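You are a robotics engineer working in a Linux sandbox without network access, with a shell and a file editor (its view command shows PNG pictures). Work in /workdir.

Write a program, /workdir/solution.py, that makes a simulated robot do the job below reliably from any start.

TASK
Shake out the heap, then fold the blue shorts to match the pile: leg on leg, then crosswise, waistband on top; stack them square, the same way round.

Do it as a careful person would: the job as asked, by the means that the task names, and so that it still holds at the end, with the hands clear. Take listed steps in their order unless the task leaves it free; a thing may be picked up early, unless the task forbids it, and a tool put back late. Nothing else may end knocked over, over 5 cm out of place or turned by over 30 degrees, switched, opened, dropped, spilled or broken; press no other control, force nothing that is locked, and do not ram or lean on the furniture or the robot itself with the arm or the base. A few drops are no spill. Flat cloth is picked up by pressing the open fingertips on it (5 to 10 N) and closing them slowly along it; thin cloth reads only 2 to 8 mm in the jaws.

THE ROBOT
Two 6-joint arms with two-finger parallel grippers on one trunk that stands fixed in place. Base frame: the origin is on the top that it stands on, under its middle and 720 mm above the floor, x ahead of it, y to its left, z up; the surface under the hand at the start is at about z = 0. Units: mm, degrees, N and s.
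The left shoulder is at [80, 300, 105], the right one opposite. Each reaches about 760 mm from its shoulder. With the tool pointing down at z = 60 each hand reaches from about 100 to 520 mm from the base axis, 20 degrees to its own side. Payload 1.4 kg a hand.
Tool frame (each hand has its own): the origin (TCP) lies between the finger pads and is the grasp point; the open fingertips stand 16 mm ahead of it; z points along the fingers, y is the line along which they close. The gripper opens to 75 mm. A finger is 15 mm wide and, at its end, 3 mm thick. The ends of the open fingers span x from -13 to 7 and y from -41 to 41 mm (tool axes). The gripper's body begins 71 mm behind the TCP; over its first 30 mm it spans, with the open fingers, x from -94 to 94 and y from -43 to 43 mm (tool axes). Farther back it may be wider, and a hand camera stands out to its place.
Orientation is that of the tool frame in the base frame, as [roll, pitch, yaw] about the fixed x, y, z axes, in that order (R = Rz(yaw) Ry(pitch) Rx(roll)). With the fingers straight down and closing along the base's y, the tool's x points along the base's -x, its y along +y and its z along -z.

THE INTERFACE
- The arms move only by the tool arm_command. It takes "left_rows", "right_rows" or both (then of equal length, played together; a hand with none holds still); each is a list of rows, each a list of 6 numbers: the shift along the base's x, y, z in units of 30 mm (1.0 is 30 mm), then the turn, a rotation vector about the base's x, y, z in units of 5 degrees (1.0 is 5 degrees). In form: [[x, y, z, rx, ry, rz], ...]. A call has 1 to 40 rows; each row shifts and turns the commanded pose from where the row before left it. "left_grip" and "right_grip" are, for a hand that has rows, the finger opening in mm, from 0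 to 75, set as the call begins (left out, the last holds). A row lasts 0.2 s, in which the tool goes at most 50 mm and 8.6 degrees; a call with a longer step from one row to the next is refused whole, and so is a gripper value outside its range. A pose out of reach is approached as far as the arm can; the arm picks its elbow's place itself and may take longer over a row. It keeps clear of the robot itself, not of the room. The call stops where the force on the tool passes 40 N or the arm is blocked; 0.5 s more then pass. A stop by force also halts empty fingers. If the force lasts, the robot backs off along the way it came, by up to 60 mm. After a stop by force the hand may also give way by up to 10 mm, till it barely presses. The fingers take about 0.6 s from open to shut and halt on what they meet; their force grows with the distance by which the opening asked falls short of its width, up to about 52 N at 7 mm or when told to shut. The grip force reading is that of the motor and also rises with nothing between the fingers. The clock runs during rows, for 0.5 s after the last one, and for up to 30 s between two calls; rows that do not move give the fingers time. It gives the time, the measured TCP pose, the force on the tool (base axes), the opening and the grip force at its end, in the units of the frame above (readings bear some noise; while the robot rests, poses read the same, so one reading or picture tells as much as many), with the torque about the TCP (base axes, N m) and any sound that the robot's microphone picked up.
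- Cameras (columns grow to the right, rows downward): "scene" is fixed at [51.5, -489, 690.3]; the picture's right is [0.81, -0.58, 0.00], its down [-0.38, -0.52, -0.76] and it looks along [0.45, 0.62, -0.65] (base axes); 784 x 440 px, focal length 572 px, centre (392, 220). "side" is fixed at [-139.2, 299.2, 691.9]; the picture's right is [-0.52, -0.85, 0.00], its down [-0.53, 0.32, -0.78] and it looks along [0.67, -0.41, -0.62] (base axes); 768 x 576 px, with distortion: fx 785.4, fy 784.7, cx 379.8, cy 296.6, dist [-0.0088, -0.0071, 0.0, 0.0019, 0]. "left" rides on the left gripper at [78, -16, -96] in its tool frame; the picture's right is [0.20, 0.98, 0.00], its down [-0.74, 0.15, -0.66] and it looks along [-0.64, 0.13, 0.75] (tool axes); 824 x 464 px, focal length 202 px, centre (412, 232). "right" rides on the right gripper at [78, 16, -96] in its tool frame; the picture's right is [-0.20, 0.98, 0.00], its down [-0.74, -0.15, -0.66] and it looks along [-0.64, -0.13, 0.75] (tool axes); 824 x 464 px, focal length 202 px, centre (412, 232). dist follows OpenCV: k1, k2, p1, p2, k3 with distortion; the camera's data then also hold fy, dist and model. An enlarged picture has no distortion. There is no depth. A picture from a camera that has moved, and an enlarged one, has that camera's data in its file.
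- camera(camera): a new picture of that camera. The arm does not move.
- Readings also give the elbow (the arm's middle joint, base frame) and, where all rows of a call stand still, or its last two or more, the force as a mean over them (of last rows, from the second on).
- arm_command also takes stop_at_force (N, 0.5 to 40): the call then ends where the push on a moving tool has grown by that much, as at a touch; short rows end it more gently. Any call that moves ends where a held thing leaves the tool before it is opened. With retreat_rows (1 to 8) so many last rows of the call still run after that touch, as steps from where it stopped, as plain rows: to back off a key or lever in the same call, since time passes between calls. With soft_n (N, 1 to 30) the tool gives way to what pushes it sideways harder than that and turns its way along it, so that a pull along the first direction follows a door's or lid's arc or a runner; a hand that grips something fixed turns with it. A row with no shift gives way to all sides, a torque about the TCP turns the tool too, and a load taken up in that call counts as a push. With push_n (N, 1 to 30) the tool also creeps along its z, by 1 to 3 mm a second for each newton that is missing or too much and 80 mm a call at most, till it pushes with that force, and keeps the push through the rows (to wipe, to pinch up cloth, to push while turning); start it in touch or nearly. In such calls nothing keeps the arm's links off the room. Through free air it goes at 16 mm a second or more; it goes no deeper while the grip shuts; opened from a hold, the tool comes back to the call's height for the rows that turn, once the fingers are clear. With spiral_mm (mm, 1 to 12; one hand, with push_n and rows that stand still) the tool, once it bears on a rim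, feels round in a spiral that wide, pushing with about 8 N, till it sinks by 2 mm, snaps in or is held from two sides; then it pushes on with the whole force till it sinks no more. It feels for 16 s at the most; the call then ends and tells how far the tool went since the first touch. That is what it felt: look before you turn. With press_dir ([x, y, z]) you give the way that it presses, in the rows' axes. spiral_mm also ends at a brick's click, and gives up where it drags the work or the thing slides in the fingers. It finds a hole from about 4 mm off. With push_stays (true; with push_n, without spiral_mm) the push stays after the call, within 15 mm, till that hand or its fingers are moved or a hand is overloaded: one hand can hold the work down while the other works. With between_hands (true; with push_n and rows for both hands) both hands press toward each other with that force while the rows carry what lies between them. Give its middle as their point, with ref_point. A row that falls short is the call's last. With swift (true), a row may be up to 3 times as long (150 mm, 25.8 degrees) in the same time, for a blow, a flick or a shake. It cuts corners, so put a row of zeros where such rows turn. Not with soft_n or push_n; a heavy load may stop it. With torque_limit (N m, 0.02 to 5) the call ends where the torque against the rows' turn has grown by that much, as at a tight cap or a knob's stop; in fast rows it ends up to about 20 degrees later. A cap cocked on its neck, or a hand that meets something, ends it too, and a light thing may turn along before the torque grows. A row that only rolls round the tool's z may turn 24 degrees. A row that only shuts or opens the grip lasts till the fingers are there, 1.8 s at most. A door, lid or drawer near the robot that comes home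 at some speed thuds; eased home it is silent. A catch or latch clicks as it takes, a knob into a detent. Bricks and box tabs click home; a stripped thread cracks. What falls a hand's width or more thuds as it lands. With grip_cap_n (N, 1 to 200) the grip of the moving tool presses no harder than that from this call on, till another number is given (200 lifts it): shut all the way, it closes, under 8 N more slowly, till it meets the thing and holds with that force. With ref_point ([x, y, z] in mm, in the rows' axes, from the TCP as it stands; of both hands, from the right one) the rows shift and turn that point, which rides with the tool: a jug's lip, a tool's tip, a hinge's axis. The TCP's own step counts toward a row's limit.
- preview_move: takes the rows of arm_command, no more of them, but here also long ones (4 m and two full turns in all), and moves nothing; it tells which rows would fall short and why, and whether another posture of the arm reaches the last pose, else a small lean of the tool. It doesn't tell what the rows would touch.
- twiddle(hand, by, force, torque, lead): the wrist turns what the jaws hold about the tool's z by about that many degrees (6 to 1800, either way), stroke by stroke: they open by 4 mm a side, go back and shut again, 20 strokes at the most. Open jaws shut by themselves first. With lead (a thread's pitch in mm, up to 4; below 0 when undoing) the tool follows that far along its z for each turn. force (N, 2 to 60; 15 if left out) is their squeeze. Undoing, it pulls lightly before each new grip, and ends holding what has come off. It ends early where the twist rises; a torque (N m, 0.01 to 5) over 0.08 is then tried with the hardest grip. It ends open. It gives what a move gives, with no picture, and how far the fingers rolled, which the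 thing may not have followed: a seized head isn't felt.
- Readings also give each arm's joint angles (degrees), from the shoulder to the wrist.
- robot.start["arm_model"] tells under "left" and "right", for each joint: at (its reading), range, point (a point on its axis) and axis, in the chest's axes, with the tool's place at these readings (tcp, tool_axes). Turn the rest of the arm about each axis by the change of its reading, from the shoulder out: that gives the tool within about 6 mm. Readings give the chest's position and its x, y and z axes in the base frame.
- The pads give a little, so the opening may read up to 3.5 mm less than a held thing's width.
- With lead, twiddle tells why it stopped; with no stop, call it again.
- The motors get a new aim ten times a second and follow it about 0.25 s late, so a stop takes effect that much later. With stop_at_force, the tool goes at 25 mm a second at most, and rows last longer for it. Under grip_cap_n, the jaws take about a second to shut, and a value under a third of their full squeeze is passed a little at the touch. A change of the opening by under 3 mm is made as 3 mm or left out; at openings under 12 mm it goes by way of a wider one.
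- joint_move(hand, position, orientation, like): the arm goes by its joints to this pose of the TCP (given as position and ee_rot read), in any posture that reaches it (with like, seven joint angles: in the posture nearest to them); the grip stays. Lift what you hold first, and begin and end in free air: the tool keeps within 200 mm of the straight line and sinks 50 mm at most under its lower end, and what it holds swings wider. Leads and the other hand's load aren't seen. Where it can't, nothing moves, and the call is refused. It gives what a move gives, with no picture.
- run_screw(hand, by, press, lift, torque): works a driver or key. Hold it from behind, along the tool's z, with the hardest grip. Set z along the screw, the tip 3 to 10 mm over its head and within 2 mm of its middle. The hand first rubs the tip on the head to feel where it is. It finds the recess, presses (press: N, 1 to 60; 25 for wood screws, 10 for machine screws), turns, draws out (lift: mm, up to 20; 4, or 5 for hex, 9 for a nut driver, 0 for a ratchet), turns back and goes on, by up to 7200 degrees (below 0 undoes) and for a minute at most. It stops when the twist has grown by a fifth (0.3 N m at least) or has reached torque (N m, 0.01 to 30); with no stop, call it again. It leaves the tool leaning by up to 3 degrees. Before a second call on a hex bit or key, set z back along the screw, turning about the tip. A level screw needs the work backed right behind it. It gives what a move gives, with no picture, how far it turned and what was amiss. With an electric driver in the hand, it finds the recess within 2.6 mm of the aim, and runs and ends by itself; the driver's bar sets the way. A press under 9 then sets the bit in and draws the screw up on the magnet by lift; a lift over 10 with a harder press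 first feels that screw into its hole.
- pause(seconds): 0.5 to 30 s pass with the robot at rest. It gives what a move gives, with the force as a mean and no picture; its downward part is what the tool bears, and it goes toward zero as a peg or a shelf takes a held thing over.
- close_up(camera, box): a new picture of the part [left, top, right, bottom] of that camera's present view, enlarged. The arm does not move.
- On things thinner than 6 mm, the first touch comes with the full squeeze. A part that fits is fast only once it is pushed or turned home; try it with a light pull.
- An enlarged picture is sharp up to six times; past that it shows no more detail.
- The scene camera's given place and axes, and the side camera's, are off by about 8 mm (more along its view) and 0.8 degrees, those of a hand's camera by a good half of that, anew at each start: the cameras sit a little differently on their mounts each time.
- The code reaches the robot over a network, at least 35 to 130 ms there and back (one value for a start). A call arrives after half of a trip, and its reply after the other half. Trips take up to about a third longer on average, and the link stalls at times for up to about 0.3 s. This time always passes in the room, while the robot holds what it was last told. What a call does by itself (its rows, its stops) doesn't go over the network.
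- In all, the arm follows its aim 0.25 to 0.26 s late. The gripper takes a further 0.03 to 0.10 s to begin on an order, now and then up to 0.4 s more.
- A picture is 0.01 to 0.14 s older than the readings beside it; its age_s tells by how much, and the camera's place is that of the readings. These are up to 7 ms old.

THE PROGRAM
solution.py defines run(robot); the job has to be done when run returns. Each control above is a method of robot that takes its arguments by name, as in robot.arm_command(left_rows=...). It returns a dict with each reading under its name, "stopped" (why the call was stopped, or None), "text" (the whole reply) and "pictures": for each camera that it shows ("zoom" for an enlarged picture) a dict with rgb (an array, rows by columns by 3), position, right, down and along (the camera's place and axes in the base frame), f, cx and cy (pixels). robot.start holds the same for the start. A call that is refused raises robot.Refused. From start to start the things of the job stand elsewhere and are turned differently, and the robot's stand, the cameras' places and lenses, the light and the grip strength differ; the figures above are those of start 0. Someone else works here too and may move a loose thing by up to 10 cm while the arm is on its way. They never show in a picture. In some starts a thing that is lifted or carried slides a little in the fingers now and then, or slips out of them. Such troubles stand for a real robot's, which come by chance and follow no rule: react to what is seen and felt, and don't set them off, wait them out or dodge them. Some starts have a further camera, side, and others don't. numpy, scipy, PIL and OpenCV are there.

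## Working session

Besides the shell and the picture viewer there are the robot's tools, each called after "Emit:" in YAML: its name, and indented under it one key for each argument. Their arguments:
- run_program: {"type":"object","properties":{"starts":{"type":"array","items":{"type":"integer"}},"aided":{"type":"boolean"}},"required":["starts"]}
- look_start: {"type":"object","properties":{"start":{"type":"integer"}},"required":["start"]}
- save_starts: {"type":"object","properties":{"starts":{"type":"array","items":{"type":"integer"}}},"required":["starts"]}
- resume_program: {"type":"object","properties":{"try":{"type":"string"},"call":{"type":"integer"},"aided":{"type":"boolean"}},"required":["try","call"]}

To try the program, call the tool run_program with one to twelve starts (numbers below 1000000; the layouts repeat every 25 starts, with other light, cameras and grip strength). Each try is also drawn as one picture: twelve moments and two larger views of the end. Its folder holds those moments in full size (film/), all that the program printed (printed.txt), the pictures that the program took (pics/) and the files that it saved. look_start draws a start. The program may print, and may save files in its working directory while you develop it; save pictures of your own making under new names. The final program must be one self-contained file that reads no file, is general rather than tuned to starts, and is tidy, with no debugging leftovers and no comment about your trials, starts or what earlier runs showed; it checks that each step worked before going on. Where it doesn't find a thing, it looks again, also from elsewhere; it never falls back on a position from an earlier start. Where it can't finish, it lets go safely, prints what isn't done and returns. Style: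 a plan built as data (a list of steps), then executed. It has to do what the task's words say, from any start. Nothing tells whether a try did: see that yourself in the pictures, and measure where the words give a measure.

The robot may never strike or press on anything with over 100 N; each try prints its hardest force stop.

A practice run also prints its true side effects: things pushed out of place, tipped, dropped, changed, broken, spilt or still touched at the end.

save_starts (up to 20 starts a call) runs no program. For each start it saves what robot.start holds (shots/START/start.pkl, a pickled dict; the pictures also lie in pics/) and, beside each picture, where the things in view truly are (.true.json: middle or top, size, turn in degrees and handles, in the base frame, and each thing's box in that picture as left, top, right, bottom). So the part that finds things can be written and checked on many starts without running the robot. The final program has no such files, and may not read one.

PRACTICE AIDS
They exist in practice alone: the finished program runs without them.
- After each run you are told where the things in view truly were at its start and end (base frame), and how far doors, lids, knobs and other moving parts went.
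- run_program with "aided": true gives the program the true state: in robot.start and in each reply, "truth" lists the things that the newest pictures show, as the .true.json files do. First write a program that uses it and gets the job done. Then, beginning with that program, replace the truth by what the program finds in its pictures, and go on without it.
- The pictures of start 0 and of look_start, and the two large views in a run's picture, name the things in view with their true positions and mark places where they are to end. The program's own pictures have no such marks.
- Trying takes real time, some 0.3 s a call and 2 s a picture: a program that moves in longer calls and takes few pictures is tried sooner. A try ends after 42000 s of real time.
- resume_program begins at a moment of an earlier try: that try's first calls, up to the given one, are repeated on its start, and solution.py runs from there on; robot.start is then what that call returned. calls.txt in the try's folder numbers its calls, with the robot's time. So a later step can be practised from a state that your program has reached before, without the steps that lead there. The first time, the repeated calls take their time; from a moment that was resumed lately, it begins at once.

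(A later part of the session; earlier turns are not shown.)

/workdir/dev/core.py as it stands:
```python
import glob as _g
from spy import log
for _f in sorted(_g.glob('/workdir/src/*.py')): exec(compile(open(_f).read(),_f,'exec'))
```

```bash
cd /workdir && cat src/a_head.py src/b_arms.py
```

```text
"""Shake out a heap of shorts, fold them like those on the pile and stack them there.

Lengths are in mm and angles in degrees, in the robot's base frame. Hands are numbered:
0 is the left one and 1 the right one.
"""
import itertools
import re
from dataclasses import dataclass, replace

import cv2
import numpy as np
from scipy.spatial.distance import cdist
from scipy.spatial.transform import Rotation

HANDS = ("left", "right")
UP = np.array([0.0, 0.0, 1.0])


class Trouble(Exception):
    """A step did not work."""


def unit(v):
    v = np.asarray(v, float)
    return v / np.maximum(np.linalg.norm(v, axis=-1, keepdims=True), 1e-9)


def norm(v):
    return np.linalg.norm(v, axis=-1)


def wrap(angle):
    return (angle + 180) % 360 - 180


def heading(v):
    return np.degrees(np.arctan2(v[..., 1], v[..., 0]))


def along(angle):
    return np.stack([np.cos(np.radians(angle)), np.sin(np.radians(angle))], -1)


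def at(point, z):
    return np.array([point[0], point[1], z], float)


def spin(axis, angle):
    """Rotation matrices about the x (0), y (1) or z (2) axis."""
    c, s = np.cos(np.radians(angle)), np.sin(np.radians(angle))
    i, j = (axis + 1) % 3, (axis + 2) % 3
    turn = np.zeros(np.shape(angle) + (3, 3))
    turn[..., axis, axis] = 1
    turn[..., i, i] = turn[..., j, j] = c
    turn[..., j, i], turn[..., i, j] = s, -s
    return turn


# ---------------------------------------------------------------------------- the arms' geometry

BASES = np.array([[60.0, 300.0, 105.0], [60.0, -300.0, 105.0]])
JOINT_LOW = np.array([-145.0, -84.0, 30.0, -20.0, -55.0, -115.0])
JOINT_HIGH = np.array([145.0, 114.0, 170.0, 85.0, 55.0, 115.0])
JOINT_SPRING = np.radians([80.0, 80.0, 80.0, 10.0, 10.0, 10.0]) * 1000  # N mm a degree
FINGERTIP = 16.0
PARKED = np.array([[30, -10, 80, 80, 0, 0], [-30, -10, 80, 80, 0, 0]], float)
# Balls that wrap an arm: twelve along its links, then those of the hand in tool axes.
HAND_BALLS = np.array([[[-40, 30, -75], [-40, -30, -75], [-25, 30, -35], [-25, -30, -35],
                        [0, 30, 5], [0, -30, 5], [25, -8 * side, -90], [78, -16 * side, -96],
                        [-75, 0, -90]] for side in (1, -1)], float)
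BALL_RADII = np.array([45, 45, 35, 35, 58, 60, 48, 35, 40, 35, 42, 35,
                       35, 35, 20, 20, 10, 10, 12, 22, 20], float)
OFF_THE_TABLE = [4, 8, 9, 12, 13, 19, 20]


def skeleton(q):
    """Fingertip places, tool axes and ball centres for joint angles of shape (..., 2, 6)."""
    axes = spin(2, q[..., 0])
    shoulder = BASES + 20 * axes[..., 0]
    elbow = shoulder + 264 * (axes @ spin(1, q[..., 1]))[..., 2]
    wrist = elbow + 252.25 * (axes @ spin(1, q[..., 1] + q[..., 2] - 13.76))[..., 2]
    axes = axes @ spin(1, q[..., 1:4].sum(-1))
    knuckle = wrist + 74 * axes[..., 2]
    motor = knuckle - 50 * axes[..., 0]
    axes = axes @ spin(0, q[..., 4]) @ spin(2, q[..., 5])
    tcp = knuckle + 166.2 * axes[..., 2] + 43.95 * axes[..., 0]
    links = [0 * tcp + BASES - 70 * UP]
    links += [shoulder + (elbow - shoulder) * t for t in (0, 1 / 3, 2 / 3)]
    links += [elbow + (wrist - elbow) * t for t in (0, 0.25, 0.5, 0.75, 1)]
    links += [knuckle, motor, knuckle + 50 * axes[..., 2]]
    hand = tcp[..., None, :] + HAND_BALLS @ np.swapaxes(axes, -1, -2)
    return tcp + FINGERTIP * axes[..., 2], axes, np.concatenate([np.stack(links, -2), hand], -2)


def facing(axes):
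    """The way a hand faces, away from its camera, once it is swung to point straight down."""
    return np.degrees(np.arctan2(-axes[..., 1, 0] - axes[..., 0, 1],
                                 axes[..., 1, 1] - axes[..., 0, 0]))


@dataclass
class Aim:
    """A place for the fingertips, and how the hand should stand there as far as it can."""
    point: np.ndarray
    yaw: float             # the way it faces; the jaws close across that
    level: float = 0.0     # 1 where the jaws may slant no more than the lean asks
    lean: tuple = (0, 0)   # the level part of the way that the fingers point


class Planner:
    """Finds joint angles for both arms that keep clear of the robot, the table and the pile."""

    def __init__(self):
        # Middle, radius and height of what stands on the table; at first the arms' own plates.
        self.bumps = [(base[:2], 110, 25) for base in BASES]

    def misfit(self, q, aims, near):
        """What is wrong with postures (n, 2, 6): the faults, and what is only less good."""
        tips, axes, balls = skeleton(q)
        apart = norm(balls[:, 0, 3:, None] - balls[:, 1, None, 3:])
        apart -= BALL_RADII[3:, None] + BALL_RADII[3:]
        own = norm(balls[:, :, 9:, None] - balls[:, :, None, :4])
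        own -= BALL_RADII[9:, None] + BALL_RADII[:4]
        pole = norm(balls[..., :2]) - BALL_RADII
        out = ((balls[:, :, 9] - BASES)[..., :2] * along(q[..., 0])).sum(-1)
        body = balls[:, :, OFF_THE_TABLE]
        height = body[..., 2] - BALL_RADII[OFF_THE_TABLE]
        for middle, radius, top in self.bumps:
            height = height - top * np.clip((radius + 60 - norm(body[..., :2] - middle)) / 60, 0, 1)
        hinges = [3 * (JOINT_LOW - q), 3 * (q - JOINT_HIGH), 0.3 * (38 - apart.min(1)),
                  0.3 * (38 - apart.min(2)), 0.3 * (38 - own.min(3)), 0.3 * (90 - pole),
                  75 - out, 0.5 * (16 - height)]
        faults = [np.maximum(h, 0).reshape(len(q), -1) for h in hinges]
        wishes = []
        for h in (0, 1):
            aim = aims.get(h)
            wishes.append((q[:, h] - near[h]) * (0.01 if aim else 0.1))
            if aim:
                slant = axes[:, h, None, :, 1] @ at(aim.lean, -1)
                faults += [tips[:, h] - aim.point, 40 * aim.level * slant]
                wishes += [2.5 * (axes[:, h, :, 2] - unit(at(aim.lean, -1))), q[:, h, 4:5] / 50,
                           (1.2 + 4 * aim.level) * (along(facing(axes[:, h])) - along(aim.yaw))]
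        return np.hstack(faults), np.hstack(wishes)

    def solve(self, q, aims, near=None, rounds=8):
        """The best posture for the aims, from q on; a hand with no aim stays at near."""
        near = q if near is None else near
        probes = np.vstack([np.zeros(12), 0.02 * np.eye(12)]).reshape(13, 2, 6)
        for _ in range(rounds):
            r = np.hstack(self.misfit(q + probes, aims, near))
            slope = (r[1:] - r[0]) / 0.02
            steps = [np.linalg.solve(slope @ slope.T + d * np.eye(12), -slope @ r[0])
                     for d in (0.001, 0.005, 0.03, 0.3, 5.0)]
            trials = q + np.reshape(steps, (-1, 2, 6))
            mend = np.linalg.solve(slope @ slope.T + 0.3 * np.eye(12), slope)
            mended = trials - (np.hstack(self.misfit(trials, aims, near)) @ mend.T).reshape(-1, 2, 6)
            trials = np.concatenate([trials, mended, [q]])
            costs = (np.hstack(self.misfit(trials, aims, near)) ** 2).sum(1)
            q = trials[costs.argmin()]
            if costs[-1] - costs.min() < 0.003:
                break
        return q

    def cost(self, q, aims):
        faults, wishes = self.misfit(q[None], aims, q)
        return (faults ** 2).sum(), (wishes ** 2).sum()

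    def afresh(self, q, aims, tilt=0.0):
        """Like solve, but from where each aimed hand would stand alone, tilted outward so far."""
        guess = q.copy()
        for h, aim in aims.items():
            out, alone = aim.point[:2] - BASES[h, :2], PARKED.copy()
            far = np.clip(norm(out), 200, 600)
            roll = np.clip(wrap(heading(out) - aim.yaw), -110, 110)
            alone[h] = [heading(out), far / 6 - 25, 130 - far / 7, 70, 0, roll]
            lean = np.add(aim.lean, np.tan(np.radians(tilt)) * unit(out))
            guess[h] = self.solve(alone, {h: replace(aim, lean=lean)})[h]
        return self.solve(guess, aims, rounds=25)


# ---------------------------------------------------------------------------- moving the arms

def eased(length, step):
    """Fractions of a way, one for each row, that start and end gently."""
    count = int(np.ceil(1.3 * length / step)) + 1
    t = np.arange(1, count + 1) / count
    return 0.4 * t + 0.6 * t * t * (3 - 2 * t)


class Arms:
    """Plays joint paths as rows, and makes up for the give in the joints."""

    def __init__(self, robot):
        self.robot, self.reading, self.planner = robot, robot.start, Planner()
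        self.q = self.measured()      # where the arms are meant to be
        self.bias = np.zeros((2, 6))  # what is added to that in the commands

    def measured(self):
        angles = np.array([self.reading[name + "_joint angles"] for name in HANDS])
        angles = np.delete(angles, 2, axis=1) - [0, 0, 0, 0, 90, 0]
        return angles * [[-1, 1, 1, 1, -1, -1], [1, 1, 1, 1, 1, 1]]

    def tips(self):
        return skeleton(self.measured())[0]

    def holds(self, h):
        return 0.8 < self.reading[HANDS[h] + "_grip_width"] < 40

    def strain(self):
        return max(norm(self.reading[name + "_wrist_force"]) for name in HANDS)

    def aim(self, h):
        tips, axes, _ = skeleton(self.q)
        return Aim(tips[h], facing(axes[h]))

    @staticmethod
    def rows(path):
        tips, axes, _ = skeleton(np.array(path))
        shifts = np.diff(tips - FINGERTIP * axes[..., 2], axis=0)
        turns = Rotation.from_matrix((axes[1:] @ np.swapaxes(axes[:-1], -1, -2)).reshape(-1, 3, 3))
        return np.dstack([shifts / 30, turns.as_rotvec(degrees=True).reshape(-1, 2, 3) / 5])

    @staticmethod
    def size(rows):
        """How long rows are, 1 being the longest plain row."""
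        return np.maximum(norm(rows[..., :3]) / 1.63, norm(rows[..., 3:]) / 1.68).max(-1)

    def play(self, path, grips=None, bias=None, swift=False, **options):
        """Goes through the postures, one a row, while the bias fades to the one given."""
        bias = self.bias if bias is None else bias
        sent = [self.q + self.bias]
        for i, q in enumerate(path):
            q, last = q + self.bias + (bias - self.bias) * (i + 1) / len(path), sent[-1]
            parts = int(self.size(self.rows([last, q]))[0] / (2.7 if swift else 0.9)) + 1
            sent += [last + (q - last) * (k + 1) / parts for k in range(parts)]
        self.q, self.bias, stops = path[-1], bias, 0
        while len(sent) > 1:
            rows = self.rows(sent[:41])
            call = {name + "_rows": rows[:, h].tolist() for h, name in enumerate(HANDS)}
            call.update({HANDS[h] + "_grip": width for h, width in (grips or {}).items()})
            if self.size(rows).max() > 1:
                call["swift"] = True
            self.reading = self.robot.arm_command(**call, **options)
            short = [int(n) for n in re.findall(r"row (\d+)", self.reading["text"])]
            sent = sent[max(1, min(short, default=len(rows))):]
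            if self.reading["stopped"]:
                stops += 1
                if stops > 2 or "blocked" not in self.reading["stopped"] or self.strain() > 15:
                    self.q, self.bias = self.measured(), np.zeros((2, 6))
                    raise Trouble(f"the arms were stopped ({self.reading['stopped']})")
                # An arm that only trailed too far behind is led on from where it has got to.
                sent = [*np.linspace(self.measured(), sent[0], 5), *sent[1:]]

    def wait(self, rows=1, grips=None, **options):
        self.play([self.q] * rows, grips, **options)

    def travel(self, goal, grips=None, clear=130):
        """Takes empty hands to a posture, keeping the fingertips high on the way."""
        start = self.q
        fine = [start + (goal - start) * t for t in np.linspace(0, 1, 21)]
        ends = skeleton(np.array([start, goal]))[0]
        path = []
        for t in eased(self.size(self.rows(fine)).sum(), 2.0)[:-1]:
            q = start + (goal - start) * t
            tips, axes, _ = skeleton(q)
            least = np.minimum(clear, (ends[..., 2] + 1.5 * norm((tips - ends)[..., :2])).min(0))
            aims = {h: Aim(at(tips[h], least[h]), facing(axes[h]), lean=axes[h, :2, 2])
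                    for h in (0, 1) if tips[h, 2] < least[h] - 1}
            path.append(self.planner.solve(q, aims))
        self.play(path + [goal], grips, np.zeros((2, 6)), swift=True)

    def route(self, stops, step, q=None):
        """Postures that take the fingertips straight from stop to stop, each {hand: Aim}."""
        q = near = self.q if q is None else q
        tips, axes, _ = skeleton(q)
        hands = list(stops[0])
        first = {h: replace(stops[0][h], point=tips[h], yaw=facing(axes[h])) for h in hands}
        table = np.array([[np.r_[s[h].point, s[h].yaw, s[h].level, s[h].lean] for h in hands]
                          for s in [first] + stops])
        table[..., 3] = np.unwrap(table[..., 3], period=360, axis=0)
        legs = np.diff(table, axis=0)
        marks = np.r_[0, np.cumsum((norm(legs[..., :3]) + abs(legs[..., 3])).max(1) + 1e-6)]
        path = []
        for mark in eased(marks[-1], step) * marks[-1]:
            row = np.apply_along_axis(lambda v: np.interp(mark, marks, v), 0, table)
            aims = {h: Aim(v[:3], v[3], v[4] ** 4, v[5:]) for h, v in zip(hands, row)}
            near = np.array([q[h] if h in aims else near[h] for h in (0, 1)])
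            q = self.planner.solve(q, aims, near)
            path.append(q)
        return path

    def carry(self, stops, step=40, grips=None, keep_bias=False):
        bias = self.bias.copy()
        if not keep_bias:
            bias[list(stops[0])] = 0
        self.play(self.route(stops, step), grips, bias, swift=step > 40)

    def settle(self, hands, within=2.5, tries=3):
        """Leads the commands on until the hands have got to where they are meant to be."""
        for _ in range(tries):
            lag = self.q - self.measured()
            off = norm(self.tips() - skeleton(self.q)[0]) + abs(lag[:, 3:5]).max(1)
            late = [h for h in hands if off[h] > within + 1]
            if not late or self.strain() > 12:
                return
            bias = self.bias.copy()
            bias[late] = np.clip(bias + lag, -6, 6)[late]
            self.play([self.q], bias=bias)

    def press(self, aims, force):
        """Sets the fingertips down, leading each joint on by what gives a push straight down."""
        path = self.route([aims], 15)
        nudged = path[-1] + np.eye(6)[:, None, :] * 0.1
        rise = (skeleton(nudged)[0] - skeleton(path[-1])[0])[..., 2].T / np.radians(0.1)
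        bias = self.bias.copy()
        bias[list(aims)] -= (force * rise / JOINT_SPRING)[list(aims)]
        self.play(path + path[-1:], bias=bias)
```

```bash
cd /workdir && cat src/c_pics.py src/d_cal.py src/e_eyes.py
```

```text
# ---------------------------------------------------------------------------- pictures

def blueness(rgb):
    rgb = rgb.astype(np.float32) + 8
    return np.log(2 * rgb[..., 2] / (rgb[..., 0] + rgb[..., 1]))


def blurred(layer, cells):
    return cv2.GaussianBlur(layer.astype(np.float32), (0, 0), cells)


def disc(radius):
    size = 2 * int(round(radius)) + 1
    return cv2.getStructuringElement(cv2.MORPH_ELLIPSE, (size, size))


def grown(mask, radius):
    """A mask grown by so many cells, or shrunk if they are fewer than none."""
    change = cv2.dilate if radius > 0 else cv2.erode
    return change(mask.astype(np.uint8), disc(abs(radius))) > 0


class Grid:
    """Square cells on the table around a middle; rows run along the heading given."""

    def __init__(self, middle, half, cell, angle=0.0):
        self.middle, self.cell = np.asarray(middle, float)[:2], cell
        self.axes = np.array([along(angle), along(angle + 90)])
        self.half = (np.ones(2) * half / cell).astype(int)
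        self.shape = tuple(2 * self.half + 1)
        self.points = self.place(np.stack(np.indices(self.shape), -1))

    def place(self, cells):
        return self.middle + (cells - self.half) * self.cell @ self.axes

    def cells(self, points):
        return (np.asarray(points)[..., :2] - self.middle) @ self.axes.T / self.cell + self.half

    def raised(self, z):
        return np.dstack([self.points, np.zeros(self.shape) + z])

    def read(self, layer, points):
        cells = np.clip(np.rint(self.cells(points)).astype(int), 0, 2 * self.half)
        return layer[cells[..., 0], cells[..., 1]]

    def outline(self, mask):
        """Points 2 mm apart, anticlockwise round the largest patch."""
        found, _ = cv2.findContours(mask.astype(np.uint8), cv2.RETR_EXTERNAL, cv2.CHAIN_APPROX_NONE)
        line = self.place(max(found, key=cv2.contourArea)[:, 0, ::-1])
        line = (np.roll(line, 1, 0) + 2 * line + np.roll(line, -1, 0)) / 4
        way = np.r_[0, np.cumsum(norm(np.diff(line, axis=0)))]
        return np.stack([np.interp(np.arange(0, way[-1], 2), way, v) for v in line.T], 1)


class Picture:
    """A picture with its camera's place, axes (as columns) and lens."""

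    def __init__(self, data, name, q):
        self.name, self.rgb = name, np.ascontiguousarray(data["rgb"], np.uint8)
        self.place = np.array(data["position"], float)
        self.axes = np.array([data["right"], data["down"], data["along"]], float).T
        self.focus = np.array([data["f"], data.get("fy", data["f"])], float)
        self.centre = np.array([data["cx"], data["cy"]], float)
        blue, red = blueness(self.rgb[::4, ::4]).ravel(), self.rgb[::4, ::4, 0].ravel()
        warm = blue <= max(-0.12, blue.min())
        wood = warm & (red >= np.percentile(red[warm], 75))
        self.wood_blue, self.wood_red = np.median(blue[wood]), np.median(red[wood])
        # How far its place may be wrong: shifts along these axes, and turns about the pivot.
        self.pivot, self.play, self.doubt = self.place, self.axes, [5, 5, 9, 0.5, 0.5, 0.5]
        self.clear = np.ones(self.rgb.shape[:2], np.uint8)  # 0 where an arm is in the way
        for hand, axes, balls in zip(HANDS, *skeleton(q)[1:]):
            if hand == name:
                self.pivot, self.play, self.doubt = balls[9], axes, [3.5, 3.5, 3.5, 1.3, 1.3, 4]
            for ball in balls[:4 if hand == name else 9]:
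                depth = (ball - self.place) @ self.axes[:, 2]
                if depth > 80:
                    middle = tuple(int(v) for v in self.pixels(ball))
                    cv2.circle(self.clear, middle, int(self.focus[0] * 55 / depth), 0, -1)

    def pixels(self, points):
        seen = (points - self.place) @ self.axes
        return self.centre + self.focus * seen[..., :2] / np.maximum(seen[..., 2:], 1e-2)

    def rays(self, pixels):
        """Directions in the camera's own axes."""
        flat = (pixels - self.centre) / self.focus
        return unit(np.concatenate([flat, np.ones_like(flat[..., :1])], -1))

    def sample(self, points):
        """The colours in which points appear, and which of them are in view."""
        uv = self.pixels(points).astype(np.float32)
        inside = cv2.remap(self.clear, uv, None, cv2.INTER_NEAREST) > 0
        return cv2.remap(self.rgb, uv, None, cv2.INTER_LINEAR, None, cv2.BORDER_REPLICATE), inside

    def sort(self, points):
        """1 where points appear on blue cloth, -1 where on wood, 0 where hidden or unseen."""
        rgb, inside = self.sample(points)
        rgb = cv2.GaussianBlur(rgb, (0, 0), 0.7)
        blue = blueness(rgb) - self.wood_blue
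        cloth = grown(grown(blue > 0.43, -1), 2) & (blue > 0.3)
        wood = grown((blue < 0.15) & (rgb[..., 0] > 0.42 * self.wood_red), 1) & ~cloth
        return (1.0 * cloth - wood).astype(np.float32) * inside

    def lines(self, points):
        """How much a raster of points, 1 mm apart, looks like thin dark lines on the cloth."""
        shade = blurred(np.log(self.sample(points)[0][..., 1:].sum(-1) + 10), 1)
        dark = cv2.morphologyEx(shade, cv2.MORPH_BLACKHAT, disc(4))
        return np.minimum(dark, 0.1) * grown(self.sort(points) > 0, -3)


class View:
    """Cloth at one height, as from above: it is where no picture shows wood."""

    def __init__(self, grid, pictures, z=3.0, barred=False):
        self.grid, self.pictures, self.z = grid, pictures, z
        votes = np.array([picture.sort(grid.raised(z)) for picture in pictures])
        self.sorts = np.where(votes.min(0) < 0, -1, votes.max(0)).astype(np.float32)
        blue = grown(grown((self.sorts > 0) & ~np.array(barred), -2), 2)
        count, labels, stats, _ = cv2.connectedComponentsWithStats(blue.astype(np.uint8))
        if count < 2 or stats[1:, 4].max() * grid.cell ** 2 < 8000:
            raise Trouble("no blue cloth is in view")
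        self.cloth = grown(labels == 1 + stats[1:, 4].argmax(), 2) & (self.sorts > 0)
        self.points = grid.points[self.cloth]
        self.area = len(self.points) * grid.cell ** 2
        self.outline = grid.outline(self.cloth)

    def corners(self):
        """Tip, outward direction and angle of each corner of the outline."""
        line = self.outline
        before, after = (unit(np.roll(line, k, 0) - line) for k in (11, -11))
        angles = (heading(before) - heading(after)) % 360
        sharpest = np.min([np.roll(angles, k) for k in range(-9, 10)], 0)
        free = self.grid.read(grown(self.sorts < 0, 5), line)
        return [(line[i], along(heading(after[i]) + angles[i] / 2 + 180), angles[i])
                for i in np.flatnonzero((angles <= sharpest) & (angles < 135) & free)]

    def lines(self, grid):
        return np.max([picture.lines(grid.raised(self.z)) for picture in self.pictures], 0)

    def creases(self, points):
        """How strongly the cloth's colour changes at these points, as at an edge or a fold."""
        low, high = points.reshape(-1, 2).min(0), points.reshape(-1, 2).max(0)
        fine = Grid((low + high) / 2, (high - low) / 2 + 10, 1.0)
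        layers = []
        for picture in self.pictures:
            rgb, seen = picture.sample(fine.raised(self.z))
            shade = blurred(np.log(rgb[..., 1:].sum(-1) + 10), 1)
            change = cv2.morphologyEx(shade, cv2.MORPH_GRADIENT, disc(2))
            layers.append(change * grown(seen, -4))
        return fine.read(np.max(layers, 0), points)


# ---------------------------------------------------------------------------- truing the cameras

GRIPPER_OUTLINE = np.array([[345, 180], [480, 180], [625, 300], [560, 464], [265, 464], [200, 300]])


class Landmarks:
    """Features of a picture: as marks on the table top, and as directions into the room."""

    TABLE = Grid((250, -150), (550, 750), 2.0).raised(0)
    AROUND, ABOVE = np.meshgrid(np.arange(-180, 180, 0.25), np.radians(np.arange(-55, 35, 0.25)))
    ROOM = 1e6 * np.dstack([along(AROUND), np.tan(ABOVE)])

    def __init__(self, picture):
        self.picture, self.place, self.axes = picture, picture.place, picture.axes
        self.grey = cv2.GaussianBlur(np.log(picture.rgb @ np.float32([0.5, 0.3, 0.2]) + 20),
                                     (0, 0), 0.7)
        self.free = np.full(self.grey.shape, 255, np.uint8)
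        if picture.name in HANDS:
            cv2.fillPoly(self.free, [GRIPPER_OUTLINE], 0)
        self.kinds = [self.find(self.TABLE), self.find(self.ROOM)]

    def find(self, points):
        uv = self.picture.pixels(points).astype(np.float32)
        free = cv2.erode(cv2.remap(self.free, uv, None, cv2.INTER_NEAREST), np.ones((15, 15)))
        x, y, width, height = cv2.boundingRect(free)
        if min(width, height) < 30:
            return None
        uv, free = uv[y:y + height, x:x + width], free[y:y + height, x:x + width]
        flat = cv2.remap(self.grey, uv, None, cv2.INTER_LINEAR, None, cv2.BORDER_REPLICATE)
        flat -= cv2.GaussianBlur(flat, (0, 0), 12)
        flat /= np.sqrt(cv2.GaussianBlur(flat * flat, (0, 0), 12)) + 0.02
        flat = np.clip(128 + 60 * flat, 0, 255).astype(np.uint8)
        sift = cv2.SIFT_create(1200, contrastThreshold=0.02, edgeThreshold=12)
        keys = list({key.pt: key for key in sift.detect(flat, free)}.values())
        if len(keys) < 10:
            return None
        for key in keys:
            key.angle = 0
        keys, looks = sift.compute(flat, keys)
        spots = np.float32([key.pt for key in keys])
        rays = self.picture.rays(cv2.remap(uv, spots[None], None, cv2.INTER_LINEAR)[0])
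        return spots + np.float32([x, y]), unit(np.sqrt(looks)).astype(np.float32), rays

    def shared(self, other, kind):
        """Pairs of rays, one of each camera, that go to the same feature."""
        a, b = self.kinds[kind], other.kinds[kind]
        if a is None or b is None:
            return np.zeros((0, 2, 3))
        unlike = 2 - 2 * a[1] @ b[1].T
        unlike[cdist(a[0], b[0]) > (75, 100)[kind]] = 0.9
        match, (best, second) = unlike.argmin(1), np.partition(unlike, 1, axis=1)[:, :2].T
        good = (unlike.argmin(0)[match] == np.arange(len(match))) & (best < 0.6 * second)
        good = np.flatnonzero(good & (best < 0.2))
        good = good[np.argsort(best[good])[:80]]
        return np.stack([a[2][good], b[2][match[good]]], 1)


def true_up(loose, fixed=()):
    """Moves the cameras of the loose pictures a little, so that all pictures agree."""
    marks = [*loose, *fixed]
    pairs = [(i, j) for i in range(len(loose)) for j in range(i + 1, len(marks))]
    ties = []
    for kind in (0, 1):
        rays = [marks[i].shared(marks[j], kind) for i, j in pairs]
        ties.append((np.repeat(pairs, [len(r) for r in rays], axis=0), np.concatenate(rays)))
    pivots, plays, doubts = (np.array([getattr(m.picture, part) for m in marks])
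                             for part in ("pivot", "play", "doubt"))
    levers = np.array([m.place for m in loose] + [m.picture.place for m in fixed]) - pivots
    read_axes = np.array([m.axes for m in loose] + [m.picture.axes for m in fixed])

    def cameras(x):
        moves = (np.r_[x, np.zeros(6 * len(fixed))].reshape(-1, 6) * doubts).reshape(-1, 2, 3)
        shifts, turns = np.einsum("nij,nkj->kni", plays, moves)
        turns = Rotation.from_rotvec(turns, degrees=True)
        return pivots + shifts + turns.apply(levers), turns.as_matrix() @ read_axes

    def gaps(x):
        places, axes = cameras(x)
        (eye, ray), (far_eye, far_ray) = [
            (places[who], np.einsum("nkij,nkj->nki", axes[who], rays)) for who, rays in ties]
        depth = -eye[..., 2] / np.minimum(ray[..., 2], -0.05)
        hits = (eye + ray * depth[..., None])[..., :2]
        planes = np.cross(far_eye[:, :1] - far_eye[:, 1:], far_ray)
        skew = (planes[:, 0] * far_ray[:, 1]).sum(1) / (norm(planes).mean(1) + 10)
        return np.vstack([(hits[:, 0] - hits[:, 1]) / (0.003 * norm(depth))[:, None],
                          np.outer(skew / 0.002, [1, 0])])

    x = np.zeros(6 * len(loose))
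    for scale in (40, 30, 20, 15, 10, 7, 5, 3, 3, 2, 2, 1.5):
        gap = gaps(x)
        weight = 1 / (1 + (gap ** 2).sum(1, keepdims=True) / scale ** 2)
        slope = np.array([((gaps(x + 1e-3 * e) - gap) * weight).ravel() / 1e-3
                          for e in np.eye(len(x))])
        x -= np.linalg.solve(slope @ slope.T + np.eye(len(x)), slope @ (gap * weight).ravel() + x)
    for mark, place, axes in zip(loose, *cameras(x)):
        mark.picture.place, mark.picture.axes = place, axes
    return [[int((norm(g) < 1.5)[(who == i).any(1)].sum()) for i in range(len(loose))] for g, (who, _) in zip(np.split(gaps(x), [len(ties[0][0])]), ties)]


# The ends of the left hand's open fingers in its pictures, as pixels from their tips.
FINGER_ENDS = np.array([[[-1, 0], [1, 0], [2, 8], [-1, 26], [-22, 26]],
                        [[-1, 0], [1, 0], [18, 26], [-8, 26], [-6, 10]]])


def mount_error(pictures, h, q):
    """How far a hand's camera sits from its given place (tool axes), judged by the fingertips."""
    last = pictures[-1]
    light = np.log(np.max([picture.rgb.max(-1) for picture in pictures], 0) + np.float32(40))
    tips, axes, _ = skeleton(q)
    ends = tips[h] + np.array([[5, -39.4, 0], [5, 39.4, 0]]) @ axes[h].T
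    across, gaps = [], []
    for end, shape in zip(ends, FINGER_ENDS[::-1] * [-1, 1] if h else FINGER_ENDS):
        wedge = cv2.fillPoly(np.ones((36, 49), np.float32), [np.int32(shape + [24, 9])], 0)
        u, v = np.rint(last.pixels(end)).astype(int)
        likeness = cv2.matchTemplate(light[v - 34:v + 52, u - 49:u + 50], wedge,
                                     cv2.TM_CCOEFF_NORMED, mask=np.float32(grown(wedge == 0, 4)))
        _, best, _, spot = cv2.minMaxLoc(np.nan_to_num(likeness, posinf=0))
        ray = last.axes @ last.rays(np.add(spot, (u - 25, v - 25)))
        across.append((np.eye(3) - np.outer(ray, ray)) * (best > 0.6))
        gaps.append(across[-1] @ (end - last.place))
    return np.linalg.solve(sum(across) + 0.05 * np.eye(3), sum(gaps)) @ axes[h]


# ---------------------------------------------------------------------------- looking

# Postures from which the hands' cameras look down on the table; the first sees its middle best.
LOOKS = np.array([[[-24, -21, 53, 83, -4, -87], [-26, 5, 61, 82, -54, 93]],
                  [[26, 5, 61, 82, 54, -93], [24, -21, 53, 83, 4, 87]],
                  [[66, -17, 90, 83, 36, -108], [-70, -10, 80, 83, -36, 105]]], float)


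class Eyes:
    """Takes pictures, and brings them all into one frame."""

    def __init__(self, robot, arms):
        self.robot, self.arms, self.marks = robot, arms, []
        self.mounts = dict.fromkeys((*HANDS, "scene"), np.zeros(3))

    def take(self, name):
        data = self.robot.camera(camera=name)["pictures"][name]
        return self.remounted(Picture(data, name, self.arms.measured()))

    def remounted(self, picture):
        picture.place = picture.place + picture.play @ self.mounts[picture.name]
        return picture

    def enlarged(self, picture, points):
        """A sharper picture of these points, from a camera that has not moved since."""
        uv, size = picture.pixels(points), np.array(picture.rgb.shape[1::-1])
        low = np.clip(uv.min(0) - 15, 0, size - 60)
        high = np.clip(uv.max(0) + 15, low + 60, size)
        data = self.robot.close_up(camera=picture.name, box=[int(v) for v in (*low, *high)])
        large = Picture(data["pictures"]["zoom"], picture.name, self.arms.measured())
        large.place, large.axes, large.wood_blue = picture.place, picture.axes, picture.wood_blue
        return large

    def pose(self, looks, hands):
        goal = self.arms.q.copy()
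        goal[list(hands)] = looks[list(hands)]
        self.arms.travel(goal, dict.fromkeys(hands, 75))
        self.arms.wait()
        return [self.take(HANDS[h]) for h in hands]

    def survey(self):
        pictures = [picture for looks in LOOKS[::-1] for picture in self.pose(looks, (0, 1))]
        for h, name in enumerate(HANDS):
            self.mounts[name] = mount_error(pictures[h::2], h, self.arms.measured())
        self.marks = [Landmarks(self.remounted(p)) for p in pictures + [self.take("scene")]]
        true_up(self.marks)
        return pictures

    def look(self, looks, hands=(0, 1)):
        pictures = self.pose(looks, hands)
        true_up([Landmarks(picture) for picture in pictures], self.marks)
        return pictures


def shift_seen(picture, view, point):
    """Where a close picture shows a point of a view, less that point; and the misfit there."""
    patch, field = Grid(point, 66, 1.0), Grid(point, 96, 1.0)
    weight = np.exp(-norm(patch.points - point) ** 2 / (2 * 33 ** 2))
    weight /= weight.sum()

    def slid(now, before):
        return cv2.matchTemplate(np.float32(now), np.float32(before * weight), cv2.TM_CCORR)

    now, before = picture.sort(field.raised(view.z)), view.grid.read(view.sorts, patch.points)
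    misfit = sum(slid((now == -sort) + 0.05 * (now == 0), before == sort) for sort in (1, -1))
    now, before = (blurred(lines, 1) - blurred(lines, 6)
                   for lines in (picture.lines(field.raised(view.z)), view.lines(patch)))
    likeness = slid(now, before) / np.sqrt(slid(now ** 2, (before ** 2 * weight).sum()) + 1e-9)
    shifts = Grid((0, 0), 30, 1.0).points
    cost = misfit - 0.08 * likeness + 7e-5 * norm(shifts) ** 2
    best = np.unravel_index(cost.argmin(), cost.shape)
    return shifts[best], misfit[best]


def trusted(shift, sight, relief):
    """The part of a shift that cloth of that relief would not feign along this line of sight."""
    slope = sight[:2] / sight[2]
    doubt = relief ** 2 * (np.outer(slope, slope) + 0.16 * np.eye(2))
    return 25 * np.linalg.solve(25 * np.eye(2) + doubt, shift)
```

```bash
cd /workdir && cat src/f_shapes.py src/g_hands.py src/h_job.py dev/exp.py
```

```text
# ---------------------------------------------------------------------------- the shorts' shapes

WAIST = 370.0  # the width of the flat waistband
# Outlines from the middle of the waistband: along the centre fold, then to the left of it.
HALVED = np.array([[0, 0], [290, 0], [470, 40], [470, 285], [275, 268], [45, 192], [0, 190]])
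FOLDED = np.array([[0, 0], [268, 0], [268, 266], [70, 286], [70, 205], [45, 192], [0, 190]])


@dataclass
class Frame:
    origin: np.ndarray
    angle: float

    def place(self, local):
        return self.origin + np.asarray(local) @ along(self.angle + np.array([0, 90]))

    def local(self, points):
        return (points[..., :2] - self.origin) @ along(self.angle + np.array([0, 90])).T


def filled(grid, polygon):
    cells = np.rint(grid.cells(polygon)[:, ::-1] * 16).astype(np.int32)
    return cv2.fillPoly(np.zeros(grid.shape, np.uint8), [cells], 1, shift=4) > 0


def fit(view, shape, angles=range(0, 360, 30)):
    """The frame that lays a shape on the cloth of a view, and the share that they overlap."""
    moments = cv2.moments(np.float32(shape))
    middle = np.array([moments["m10"], moments["m01"]]) / moments["m00"]
    sides = np.roll(shape, -1, 0) - shape
    normals, fits = along(heading(sides) - 90), []
    for angle in angles:
        frame = Frame(view.points.mean(0) - Frame(0, angle).place(middle), angle)
        for scale in (60, 40, 30, 20, 15, 10, 7, 5, 5, 5):
            line = frame.local(view.outline[::3])
            t = np.clip(((line[:, None] - shape) * sides).sum(-1) / norm(sides) ** 2, 0, 1)
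            gaps = norm(line[:, None] - shape - t[..., None] * sides)
            normal, weight = normals[gaps.argmin(1)], 1 / (1 + (gaps.min(1) / scale) ** 2)
            off = ((line - shape[gaps.argmin(1)]) * normal).sum(1)
            slope = np.c_[normal, line[:, 0] * normal[:, 1] - line[:, 1] * normal[:, 0]]
            step = np.linalg.lstsq(slope * weight[:, None], off * weight, rcond=None)[0]
            frame = Frame(frame.place(step[:2]), wrap(frame.angle + np.degrees(step[2])))
        mask = filled(view.grid, frame.place(shape))
        fits.append((frame, (mask & view.cloth).sum() / (mask | view.cloth).sum()))
    return max(fits, key=lambda pair: pair[1])


def depths(line):
    """How far inside its hull each point of an outline lies."""
    hull = cv2.convexHull(np.float32(line))
    return np.array([cv2.pointPolygonTest(hull, tuple(p), True) for p in line])


def heap_holds(view):
    """The corner that juts farthest out of a heap, and the tip of the next pleat on its left.

    Each is given as a point of the outline and the direction out of the heap there.
    """
    depth, found = depths(view.outline), []
    for tip, outward, _ in view.corners():
        order = (norm(view.outline - tip).argmin() - np.arange(len(depth))) % len(depth)
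        notches = depth[order] - depth[order[0]]
        pleat = view.outline[np.roll(order, -notches[:35].argmax())]
        bulge = pleat[:50] @ along(heading(pleat[50] - pleat[0]) + 90)
        edge = pleat[:50][bulge > bulge.max() - 2].mean(0), along(heading(pleat[47] - pleat[34]) + 90)
        found.append((min(notches[:35].max(), notches[-35:].max()), (tip, outward), edge))
    if not found:
        raise Trouble("the heap shows no corner")
    return max(found, key=lambda holds: holds[0])[1:]


def waist_corners(view, frame):
    """The left and the right end of the waistband, in a frame along the legs."""
    line = frame.local(view.outline)
    return view.outline[(line @ [[-1, -1], [0.8, -0.8]]).argmax(0)]


def waist_middle(view, left, right):
    """The middle of the waistband's edge, and how clearly the centre seam shows beyond it.

    As far as an end of the waistband may be tucked in, the seam tells where its middle is.
    """
    waist = Frame((left + right) / 2, heading(left - right) - 90)
    line = waist.local(view.outline)
    line = line[line[:, 0] < 70]
    sides = np.arange(-70, 71)
    edge = np.c_[line[abs(line[:, 1:] - sides).argmin(0), 0], sides]
    grid = Grid(waist.place([90, 0]), 100, 1.0, waist.angle)
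    ways = np.arange(8, 80, 2)[:, None, None] * along(np.arange(-12, 13)) + [42, 0]
    seams = grid.read(view.lines(grid), waist.place(edge[:, None, None] + ways))
    clearness = np.percentile(seams, 30, axis=1).max(1)
    best = (np.sqrt(clearness) / (1 + (sides / 50) ** 2)).argmax()
    tucked = max(0, int(WAIST - norm(left - right)) // 2)
    return waist.place(edge[np.clip(best, 70 - tucked, 70 + tucked)]), clearness[best]


def inner_hem_corners(view, frame):
    """The left and the right leg's corner at the gap between them, in a frame along the legs."""
    line = frame.local(view.outline)
    depth = depths(line)
    hems = (line[:, 0] > 280) & (abs(line[:, 1]) < 80)
    if not hems.any():
        raise Trouble("the legs do not lie out")
    if depth[hems].max() > 70:
        line = np.roll(line, -(depth * hems).argmax(), 0)
        left, right = line[:120], line[-120:]
        return left[(left @ [1, -0.8]).argmax()], right[(right @ [1, 0.8]).argmax()]
    ends = line[hems]
    ways = np.arange(10, 80, 2)[:, None, None] * along(np.arange(156, 205, 2))
    seams = view.creases(frame.place(ends[:, None, None] + ways))
    clearness = np.percentile(seams, 35, axis=1).max(1) / (1 + (ends[:, 1] / 40) ** 2)
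    return (ends[clearness.argmax()],) * 2


# ---------------------------------------------------------------------------- handling cloth

@dataclass
class Pinch:
    point: np.ndarray
    ridge: float           # heading of the ridge that the jaws are to raise
    opening: float
    turn: float = 0.0      # by how much the hand will turn afterwards
    lean: tuple = (0, 0)
    relief: float = 4.0    # how far the cloth may stand up there


def moved(aims, shift):
    return {h: replace(aim, point=aim.point + shift) for h, aim in aims.items()}


def drawn_back(aims, height):
    return {h: replace(aim, point=aim.point - height * at(aim.lean, -1)) for h, aim in aims.items()}


class Hands:
    """Pinches, carries, shakes and lets go of cloth."""

    def __init__(self, arms, eyes):
        self.arms, self.eyes, self.planner = arms, eyes, arms.planner
        self.held = {}   # for each hand that holds cloth, where in the view it took it
        self.twist = {}  # each hand's yaw against the line from the right hand to the left one

    def stance(self, pinches):
        """The cost, the posture and the aims of the best way to make these pinches."""
        kept = {h: self.arms.aim(h) for h in self.held if h not in pinches}
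        rest = np.array([self.arms.q[h] if h in kept else PARKED[h] for h in (0, 1)])
        ways = []
        for tilt, *flips in itertools.product((0, 35), *[(0, 180)] * len(pinches)):
            aims = {h: Aim(at(p.point, 0), wrap(p.ridge + flip), 1, p.lean)
                    for (h, p), flip in zip(pinches.items(), flips)}
            q = self.planner.solve(self.planner.afresh(rest, aims, tilt), {**aims, **kept}, rest)
            faults, wishes = self.planner.cost(q, aims)
            rolls = sum(((q[h, 5] - p.turn / 2) / 60) ** 2 for h, p in pinches.items())
            ways.append((5 * faults + wishes + rolls, q, aims, kept))
        return min(ways, key=lambda way: way[0])

    def pinch(self, view, pinches, lift=40):
        arms, shifts = self.arms, {}
        cost, q, aims, kept = self.stance(pinches)
        log("pinch", round(cost, 1), q.round().tolist(), {h: (a.point.round(), round(a.yaw), round(facing(skeleton(q)[1][h]))) for h, a in aims.items()})
        if cost > 150:
            raise Trouble("the cloth is out of reach")
        arms.travel(self.planner.solve(q, {**kept, **drawn_back(aims, 55)}),
                    {h: float(p.opening) for h, p in pinches.items()})
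        arms.settle(aims, 6, 1)
        for h, p in pinches.items():
            picture = self.eyes.take(HANDS[h])
            shift, misfit = shift_seen(picture, view, p.point)
            shifts[h] = trusted(shift, at(p.point, 0) - picture.place, p.relief)
            log("shift", h, shift, shifts[h], round(float(misfit), 3))
            if misfit > 0.22:
                raise Trouble("the cloth no longer lies where it was seen")
            aims[h].point = at(p.point + shifts[h], 0)
        arms.carry([{**kept, **drawn_back(aims, 25)}], 25, keep_bias=True)
        arms.settle(aims, 3, 2)
        arms.press(aims, 6)
        log("pressed", {h: arms.tips()[h] - aims[h].point for h in aims})
        arms.wait(1, dict.fromkeys(aims, 0), grip_cap_n=50)
        log("shut", {h: arms.tips()[h] - aims[h].point for h in aims})
        for h in aims: self.eyes.take(HANDS[h])  # log
        for h, aim in aims.items():
            aim.point = at(arms.tips()[h], lift)
            self.held[h] = aim.point[:2] - shifts[h]
        self.carry([{**kept, **aims}], 30)
        tips = arms.tips()
        self.twist = {h: arms.aim(h).yaw - heading(tips[0] - tips[1]) for h in (0, 1)}

    def check(self):
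        for h in self.held:
            if not self.arms.holds(h):
                raise Trouble(f"the {HANDS[h]} hand holds no cloth")

    def carry(self, stops, step=40):
        self.arms.carry(stops, step)
        self.check()

    def span(self):
        return norm(np.subtract(*self.arms.tips()))

    def both(self, middle, span, angle=90.0, lean=(0, 0)):
        """Aims for both hands, the left one lying at that heading from the right one."""
        half = at(along(angle) * span / 2, 0)
        return {h: Aim(middle + side * half, self.twist[h] + angle, lean=lean)
                for h, side in enumerate((1, -1))}

    def shake(self, aims, times, stroke):
        top = self.arms.q
        low = self.planner.solve(top, moved(aims, stroke), rounds=15)
        self.arms.play([low, low, top, top] * times, swift=True)
        self.check()

    def release(self, opening=45, strokes=None):
        """Opens the jaws and lifts them, after a stroke that smooths out what they gathered."""
        aims, self.held = {h: self.arms.aim(h) for h in self.held}, {}
        if aims:
            self.arms.wait(1, dict.fromkeys(aims, opening))
            for h, stroke in enumerate(strokes or []):
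                aims[h].point = aims[h].point + stroke
            self.arms.carry([aims, moved(aims, 65 * UP)], keep_bias=True)


# ---------------------------------------------------------------------------- the job

FOLD = 252.0   # from the waistband's edge to where the crosswise fold is held


class Job:
    """The steps of the job. Each ends with a look at the shorts, to see that it worked."""

    def __init__(self, robot):
        self.arms = Arms(robot)
        self.eyes = Eyes(robot, self.arms)
        self.hands = Hands(self.arms, self.eyes)
        self.pile = self.desk = self.grid = self.barred = self.view = None

    def survey(self):
        pictures = self.eyes.survey()
        self.pile, overlap = fit(View(Grid((250, -100), (500, 700), 3.0), pictures, 40), FOLDED)
        log("pile", self.pile, overlap)
        middle = self.pile.place([136, 145])
        self.arms.planner.bumps[2:] = [(middle, 180, 45)]
        self.desk = Frame(np.array([0, middle[1] + 410]), 0)
        self.far = middle[0] + 210
        self.grid = Grid(self.desk.place([400, 0]), (340, 360), 2.0)
        self.barred = grown(filled(self.grid, self.pile.place(FOLDED)), 14)
        self.see(pictures[-2:])

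    def see(self, pictures):
        line = View(self.grid, pictures, barred=self.barred).outline
        box = np.array([at(point, z) for point in line[::5] for z in (0, 40)])
        self.view = View(self.grid, [self.eyes.enlarged(p, box) for p in pictures],
                         barred=self.barred)

    def look(self):
        self.see(self.eyes.look(LOOKS[0]))

    def shake_and_lay(self, span, way):
        """Shakes the shorts between the hands, and lays them down along a way of (x, z)."""
        hands, y = self.hands, self.desk.origin[1]
        top = hands.both([400, y, 570], span)
        hands.carry([hands.both([330, self.arms.tips()[:, 1].mean(), 300],
                                (hands.span() + span) / 2), top], 60)
        hands.shake(top, 3, (50, 0, -90))
        log("span", hands.span())
        span = min(span, hands.span() + 12)
        hands.carry([hands.both([x, y, z], span) for x, z in [(620, 470), (480, 370), *way]], 45)
        hands.release()
        self.look()

    def shake_out(self):
        (corner, outward), (pleat, forth) = heap_holds(self.view)
        self.draw("heap", [corner, pleat])  # log
        self.hands.pinch(self.view, {0: Pinch(pleat - 12 * forth + self.V["side"] * along(heading(forth) + 90), heading(forth), 38,
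                                              lean=-0.35 * forth, relief=20)}, lift=12)
        aside = self.arms.aim(0).point + at(40 * along(heading(forth) - 50), 0)
        self.hands.carry([{0: replace(self.arms.aim(0), point=aside, lean=(0, -0.4))}], 30)
        self.hands.pinch(self.view, {1: Pinch(corner - 13 * outward, heading(outward), 50,
                                              lean=-0.3 * outward, relief=3)})
        self.hands.twist = {h: np.clip(wrap(self.arms.aim(h).yaw), -60, 60) - 90 for h in (0, 1)}
        self.shake_and_lay(315, [(330, 190), (250, 70), (200, 14)])

    def spread(self, corners=None):
        corners = waist_corners(self.view, self.desk) if corners is None else corners
        self.hands.pinch(self.view, {h: Pinch(corners[h] + [12, -10 * side], -self.V["corner"] * side, 40)
                                     for h, side in enumerate((1, -1))})
        self.shake_and_lay(360, [(330, 300), (240, 285), (250, 245), (345, 160), (215, 25), (165, 14)])

    def pair_legs(self):
        left, right = self.desk.place(inner_hem_corners(self.view, self.desk))
        log("I", left, right)
        if abs(left - right)[0] < 18 and norm(left - right) < 45:
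            return
        self.hands.pinch(self.view, {0: Pinch(left + [-14, 10], -20, 40)}, lift=20)
        goal = self.arms.aim(0).point + at(right - left + [0, 20], -8)
        self.hands.carry([{0: replace(self.arms.aim(0), point=goal)}])
        self.arms.settle([0], 4, 1)
        self.hands.release(30)
        self.look()

    def fold_lengthwise(self):
        hands = self.hands
        ends = waist_corners(self.view, self.desk)
        middle, clearness = waist_middle(self.view, *ends)
        left, right = self.desk.place(inner_hem_corners(self.view, self.desk))
        self.draw("MI", [middle, left, right])  # log
        jaws = left - right + [0, 42]
        yaw = self.V["myaw"]
        hands.pinch(self.view, {
            0: Pinch(middle + [10, 6 / np.tan(np.radians(yaw))], yaw, 50, -200 if yaw > 0 else 90),
            1: Pinch((left + right) / 2 - [14, 0], heading(jaws) - 90, min(75, norm(jaws)), -80)})
        tips, y = self.arms.tips(), self.desk.origin[1] + 25
        top = hands.both([390, y, 390], 445)
        hands.carry([hands.both([370, tips[:, 1].mean(), 200], hands.span() + 50,
                                heading(tips[0] - tips[1]) % 360 - 25),
                     hands.both([380, y, 330], 410, 120), top], 50)
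        hands.shake(top, 2, (30, 0, -60))
        log("span", hands.span())
        span = min(445, hands.span() + 15)
        for c in HANDS: self.eyes.take(c)  # log
        lane = Frame(self.desk.place([np.clip(self.far - 320, 215, 250), -5]), 12)
        way = [(390, 300), (390, 150), (90, 100)] if self.V["iron"] else [(370, 300), (195, 180), (65, 60)]
        hands.carry([hands.both(at(lane.place([x, 0]), z), span, 102, (self.V["lean"], 0.1))
                     for x, z in way + [(0, 14)]], 45)
        hands.release(25, [(-35, -7, 8)] * 2)
        self.look()

    def fold_onto_pile(self):
        hands, pile = self.hands, self.pile
        shorts, overlap = fit(self.view, HALVED, [-78])
        cloth = shorts.local(self.view.points)
        row = cloth[abs(cloth[:, 0] - FOLD) < 10, 1]
        inset = self.V["open"] / 2 - 9
        ends = shorts.place([[FOLD, row.max() - inset], [FOLD, row.min() + inset]])
        log("halved", shorts, overlap, row.min(), row.max())
        self.draw(f"half{overlap * 100:.0f}", ends, [shorts.place(HALVED)])  # log
        if overlap < 0.8:
            raise Trouble("the legs do not lie on each other")
        across = along(shorts.angle + 90)
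        hands.pinch(self.view, {h: Pinch(ends[h], shorts.angle, self.V["open"], 80, -side * self.V["dip"] * across)
                                for h, side in enumerate((1, -1))})
        grips = shorts.local(np.array([hands.held[0], hands.held[1]]))
        log("grips", grips)
        (length, side), span = grips.mean(0), norm(grips[0] - grips[1])
        angle = heading(grips[0] - grips[1])

        def over_pile(ahead, z):
            return hands.both(at(pile.place([ahead, side]), z), span, pile.angle + angle)

        first = next(s for s in range(-15, 200, 5)
                     if norm(pile.place([s, grips[1, 1]]) - BASES[1, :2]) > 178)
        hands.carry([hands.both(at(ends.mean(0), 300), span, shorts.angle + angle + 10),
                     hands.both(at(self.desk.place([300, -240]), length + 105), span, pile.angle + 70),
                     over_pile(first + 10, length + 85)], 45)
        for c in HANDS: self.eyes.take(c)  # log
        hands.carry([over_pile(first, length + 50), over_pile(length - 45, 95),
                     over_pile(length, 60)], 30)
        self.arms.settle((0, 1), 4, 2)
        log("placed", pile.local(self.arms.tips()), self.arms.tips()[:, 2])
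        for c in HANDS: self.eyes.take(c)  # log
        hands.release(*([25, [at(s * 25 * along(pile.angle + 90), 0) for s in (1, -1)]] if self.V["brush"] else [45]))


from core import *
from spy import *
def show(g,rgb): return np.ascontiguousarray(rgb[::-1,::-1,::-1])
def px(g,p): return (2*g.half-g.cells(p))[...,::-1].round().astype(np.int32)
class Exp(Job):
    def __init__(s,robot): s.r=Spy(robot); s.k=0; super().__init__(s.r)
    def draw(s,name,pts=(),polys=(),v=None):
        v=v or s.view; g=v.grid; A=[p.sample(g.raised(v.z)) for p in v.pictures]; w=np.array([ok*(1+(p.sort(g.raised(v.z))!=0))/(300+norm(g.points-p.place[:2])) for p,(c,ok) in zip(v.pictures,A)])
        im=show(g,np.choose(w.argmax(0)[...,None],[c for c,ok in A])*(w.max(0)>0)[...,None])
        for P in polys: cv2.polylines(im,[px(g,np.array(P))],True,(0,255,255),1)
        for p in pts: cv2.circle(im,tuple(int(c) for c in px(g,p)),2,(0,0,255),-1)
        if 'blue shorts' in s.r.truth:
            for i,p in enumerate(s.oc()): cv2.putText(im,'0123n'[i],tuple(int(c) for c in px(g,p)+[-3,4]),0,.35,(255,255,255),1)
        cv2.putText(im,f'{start_no()} {name} #{s.r.n}',(3,16),0,.55,(0,255,255),2); cv2.imwrite(f'v{s.k:02d}_{name}.jpg',im); s.k+=1
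        pickle.dump((s.r.n,g.middle,g.half*g.cell,v.z,[(p.place,p.axes) for p in v.pictures]),open(f'v{s.k-1:02d}_{name}.pkl','wb'))
    def oc(s): t=s.r.truth['blue shorts']; return np.array(t['own_corners']+[t['neck']])
    def end(s):
        pics=s.eyes.look(LOOKS[2]); g=Grid(s.pile.place([136,145]),(204,216),1.2,s.pile.angle); v=View(g,[s.eyes.enlarged(pics[1],g.raised(50)[::20,::20].reshape(-1,3))],50); s.draw('end',[],[s.pile.place(FOLDED)],v); s.eyes.take('scene')
```

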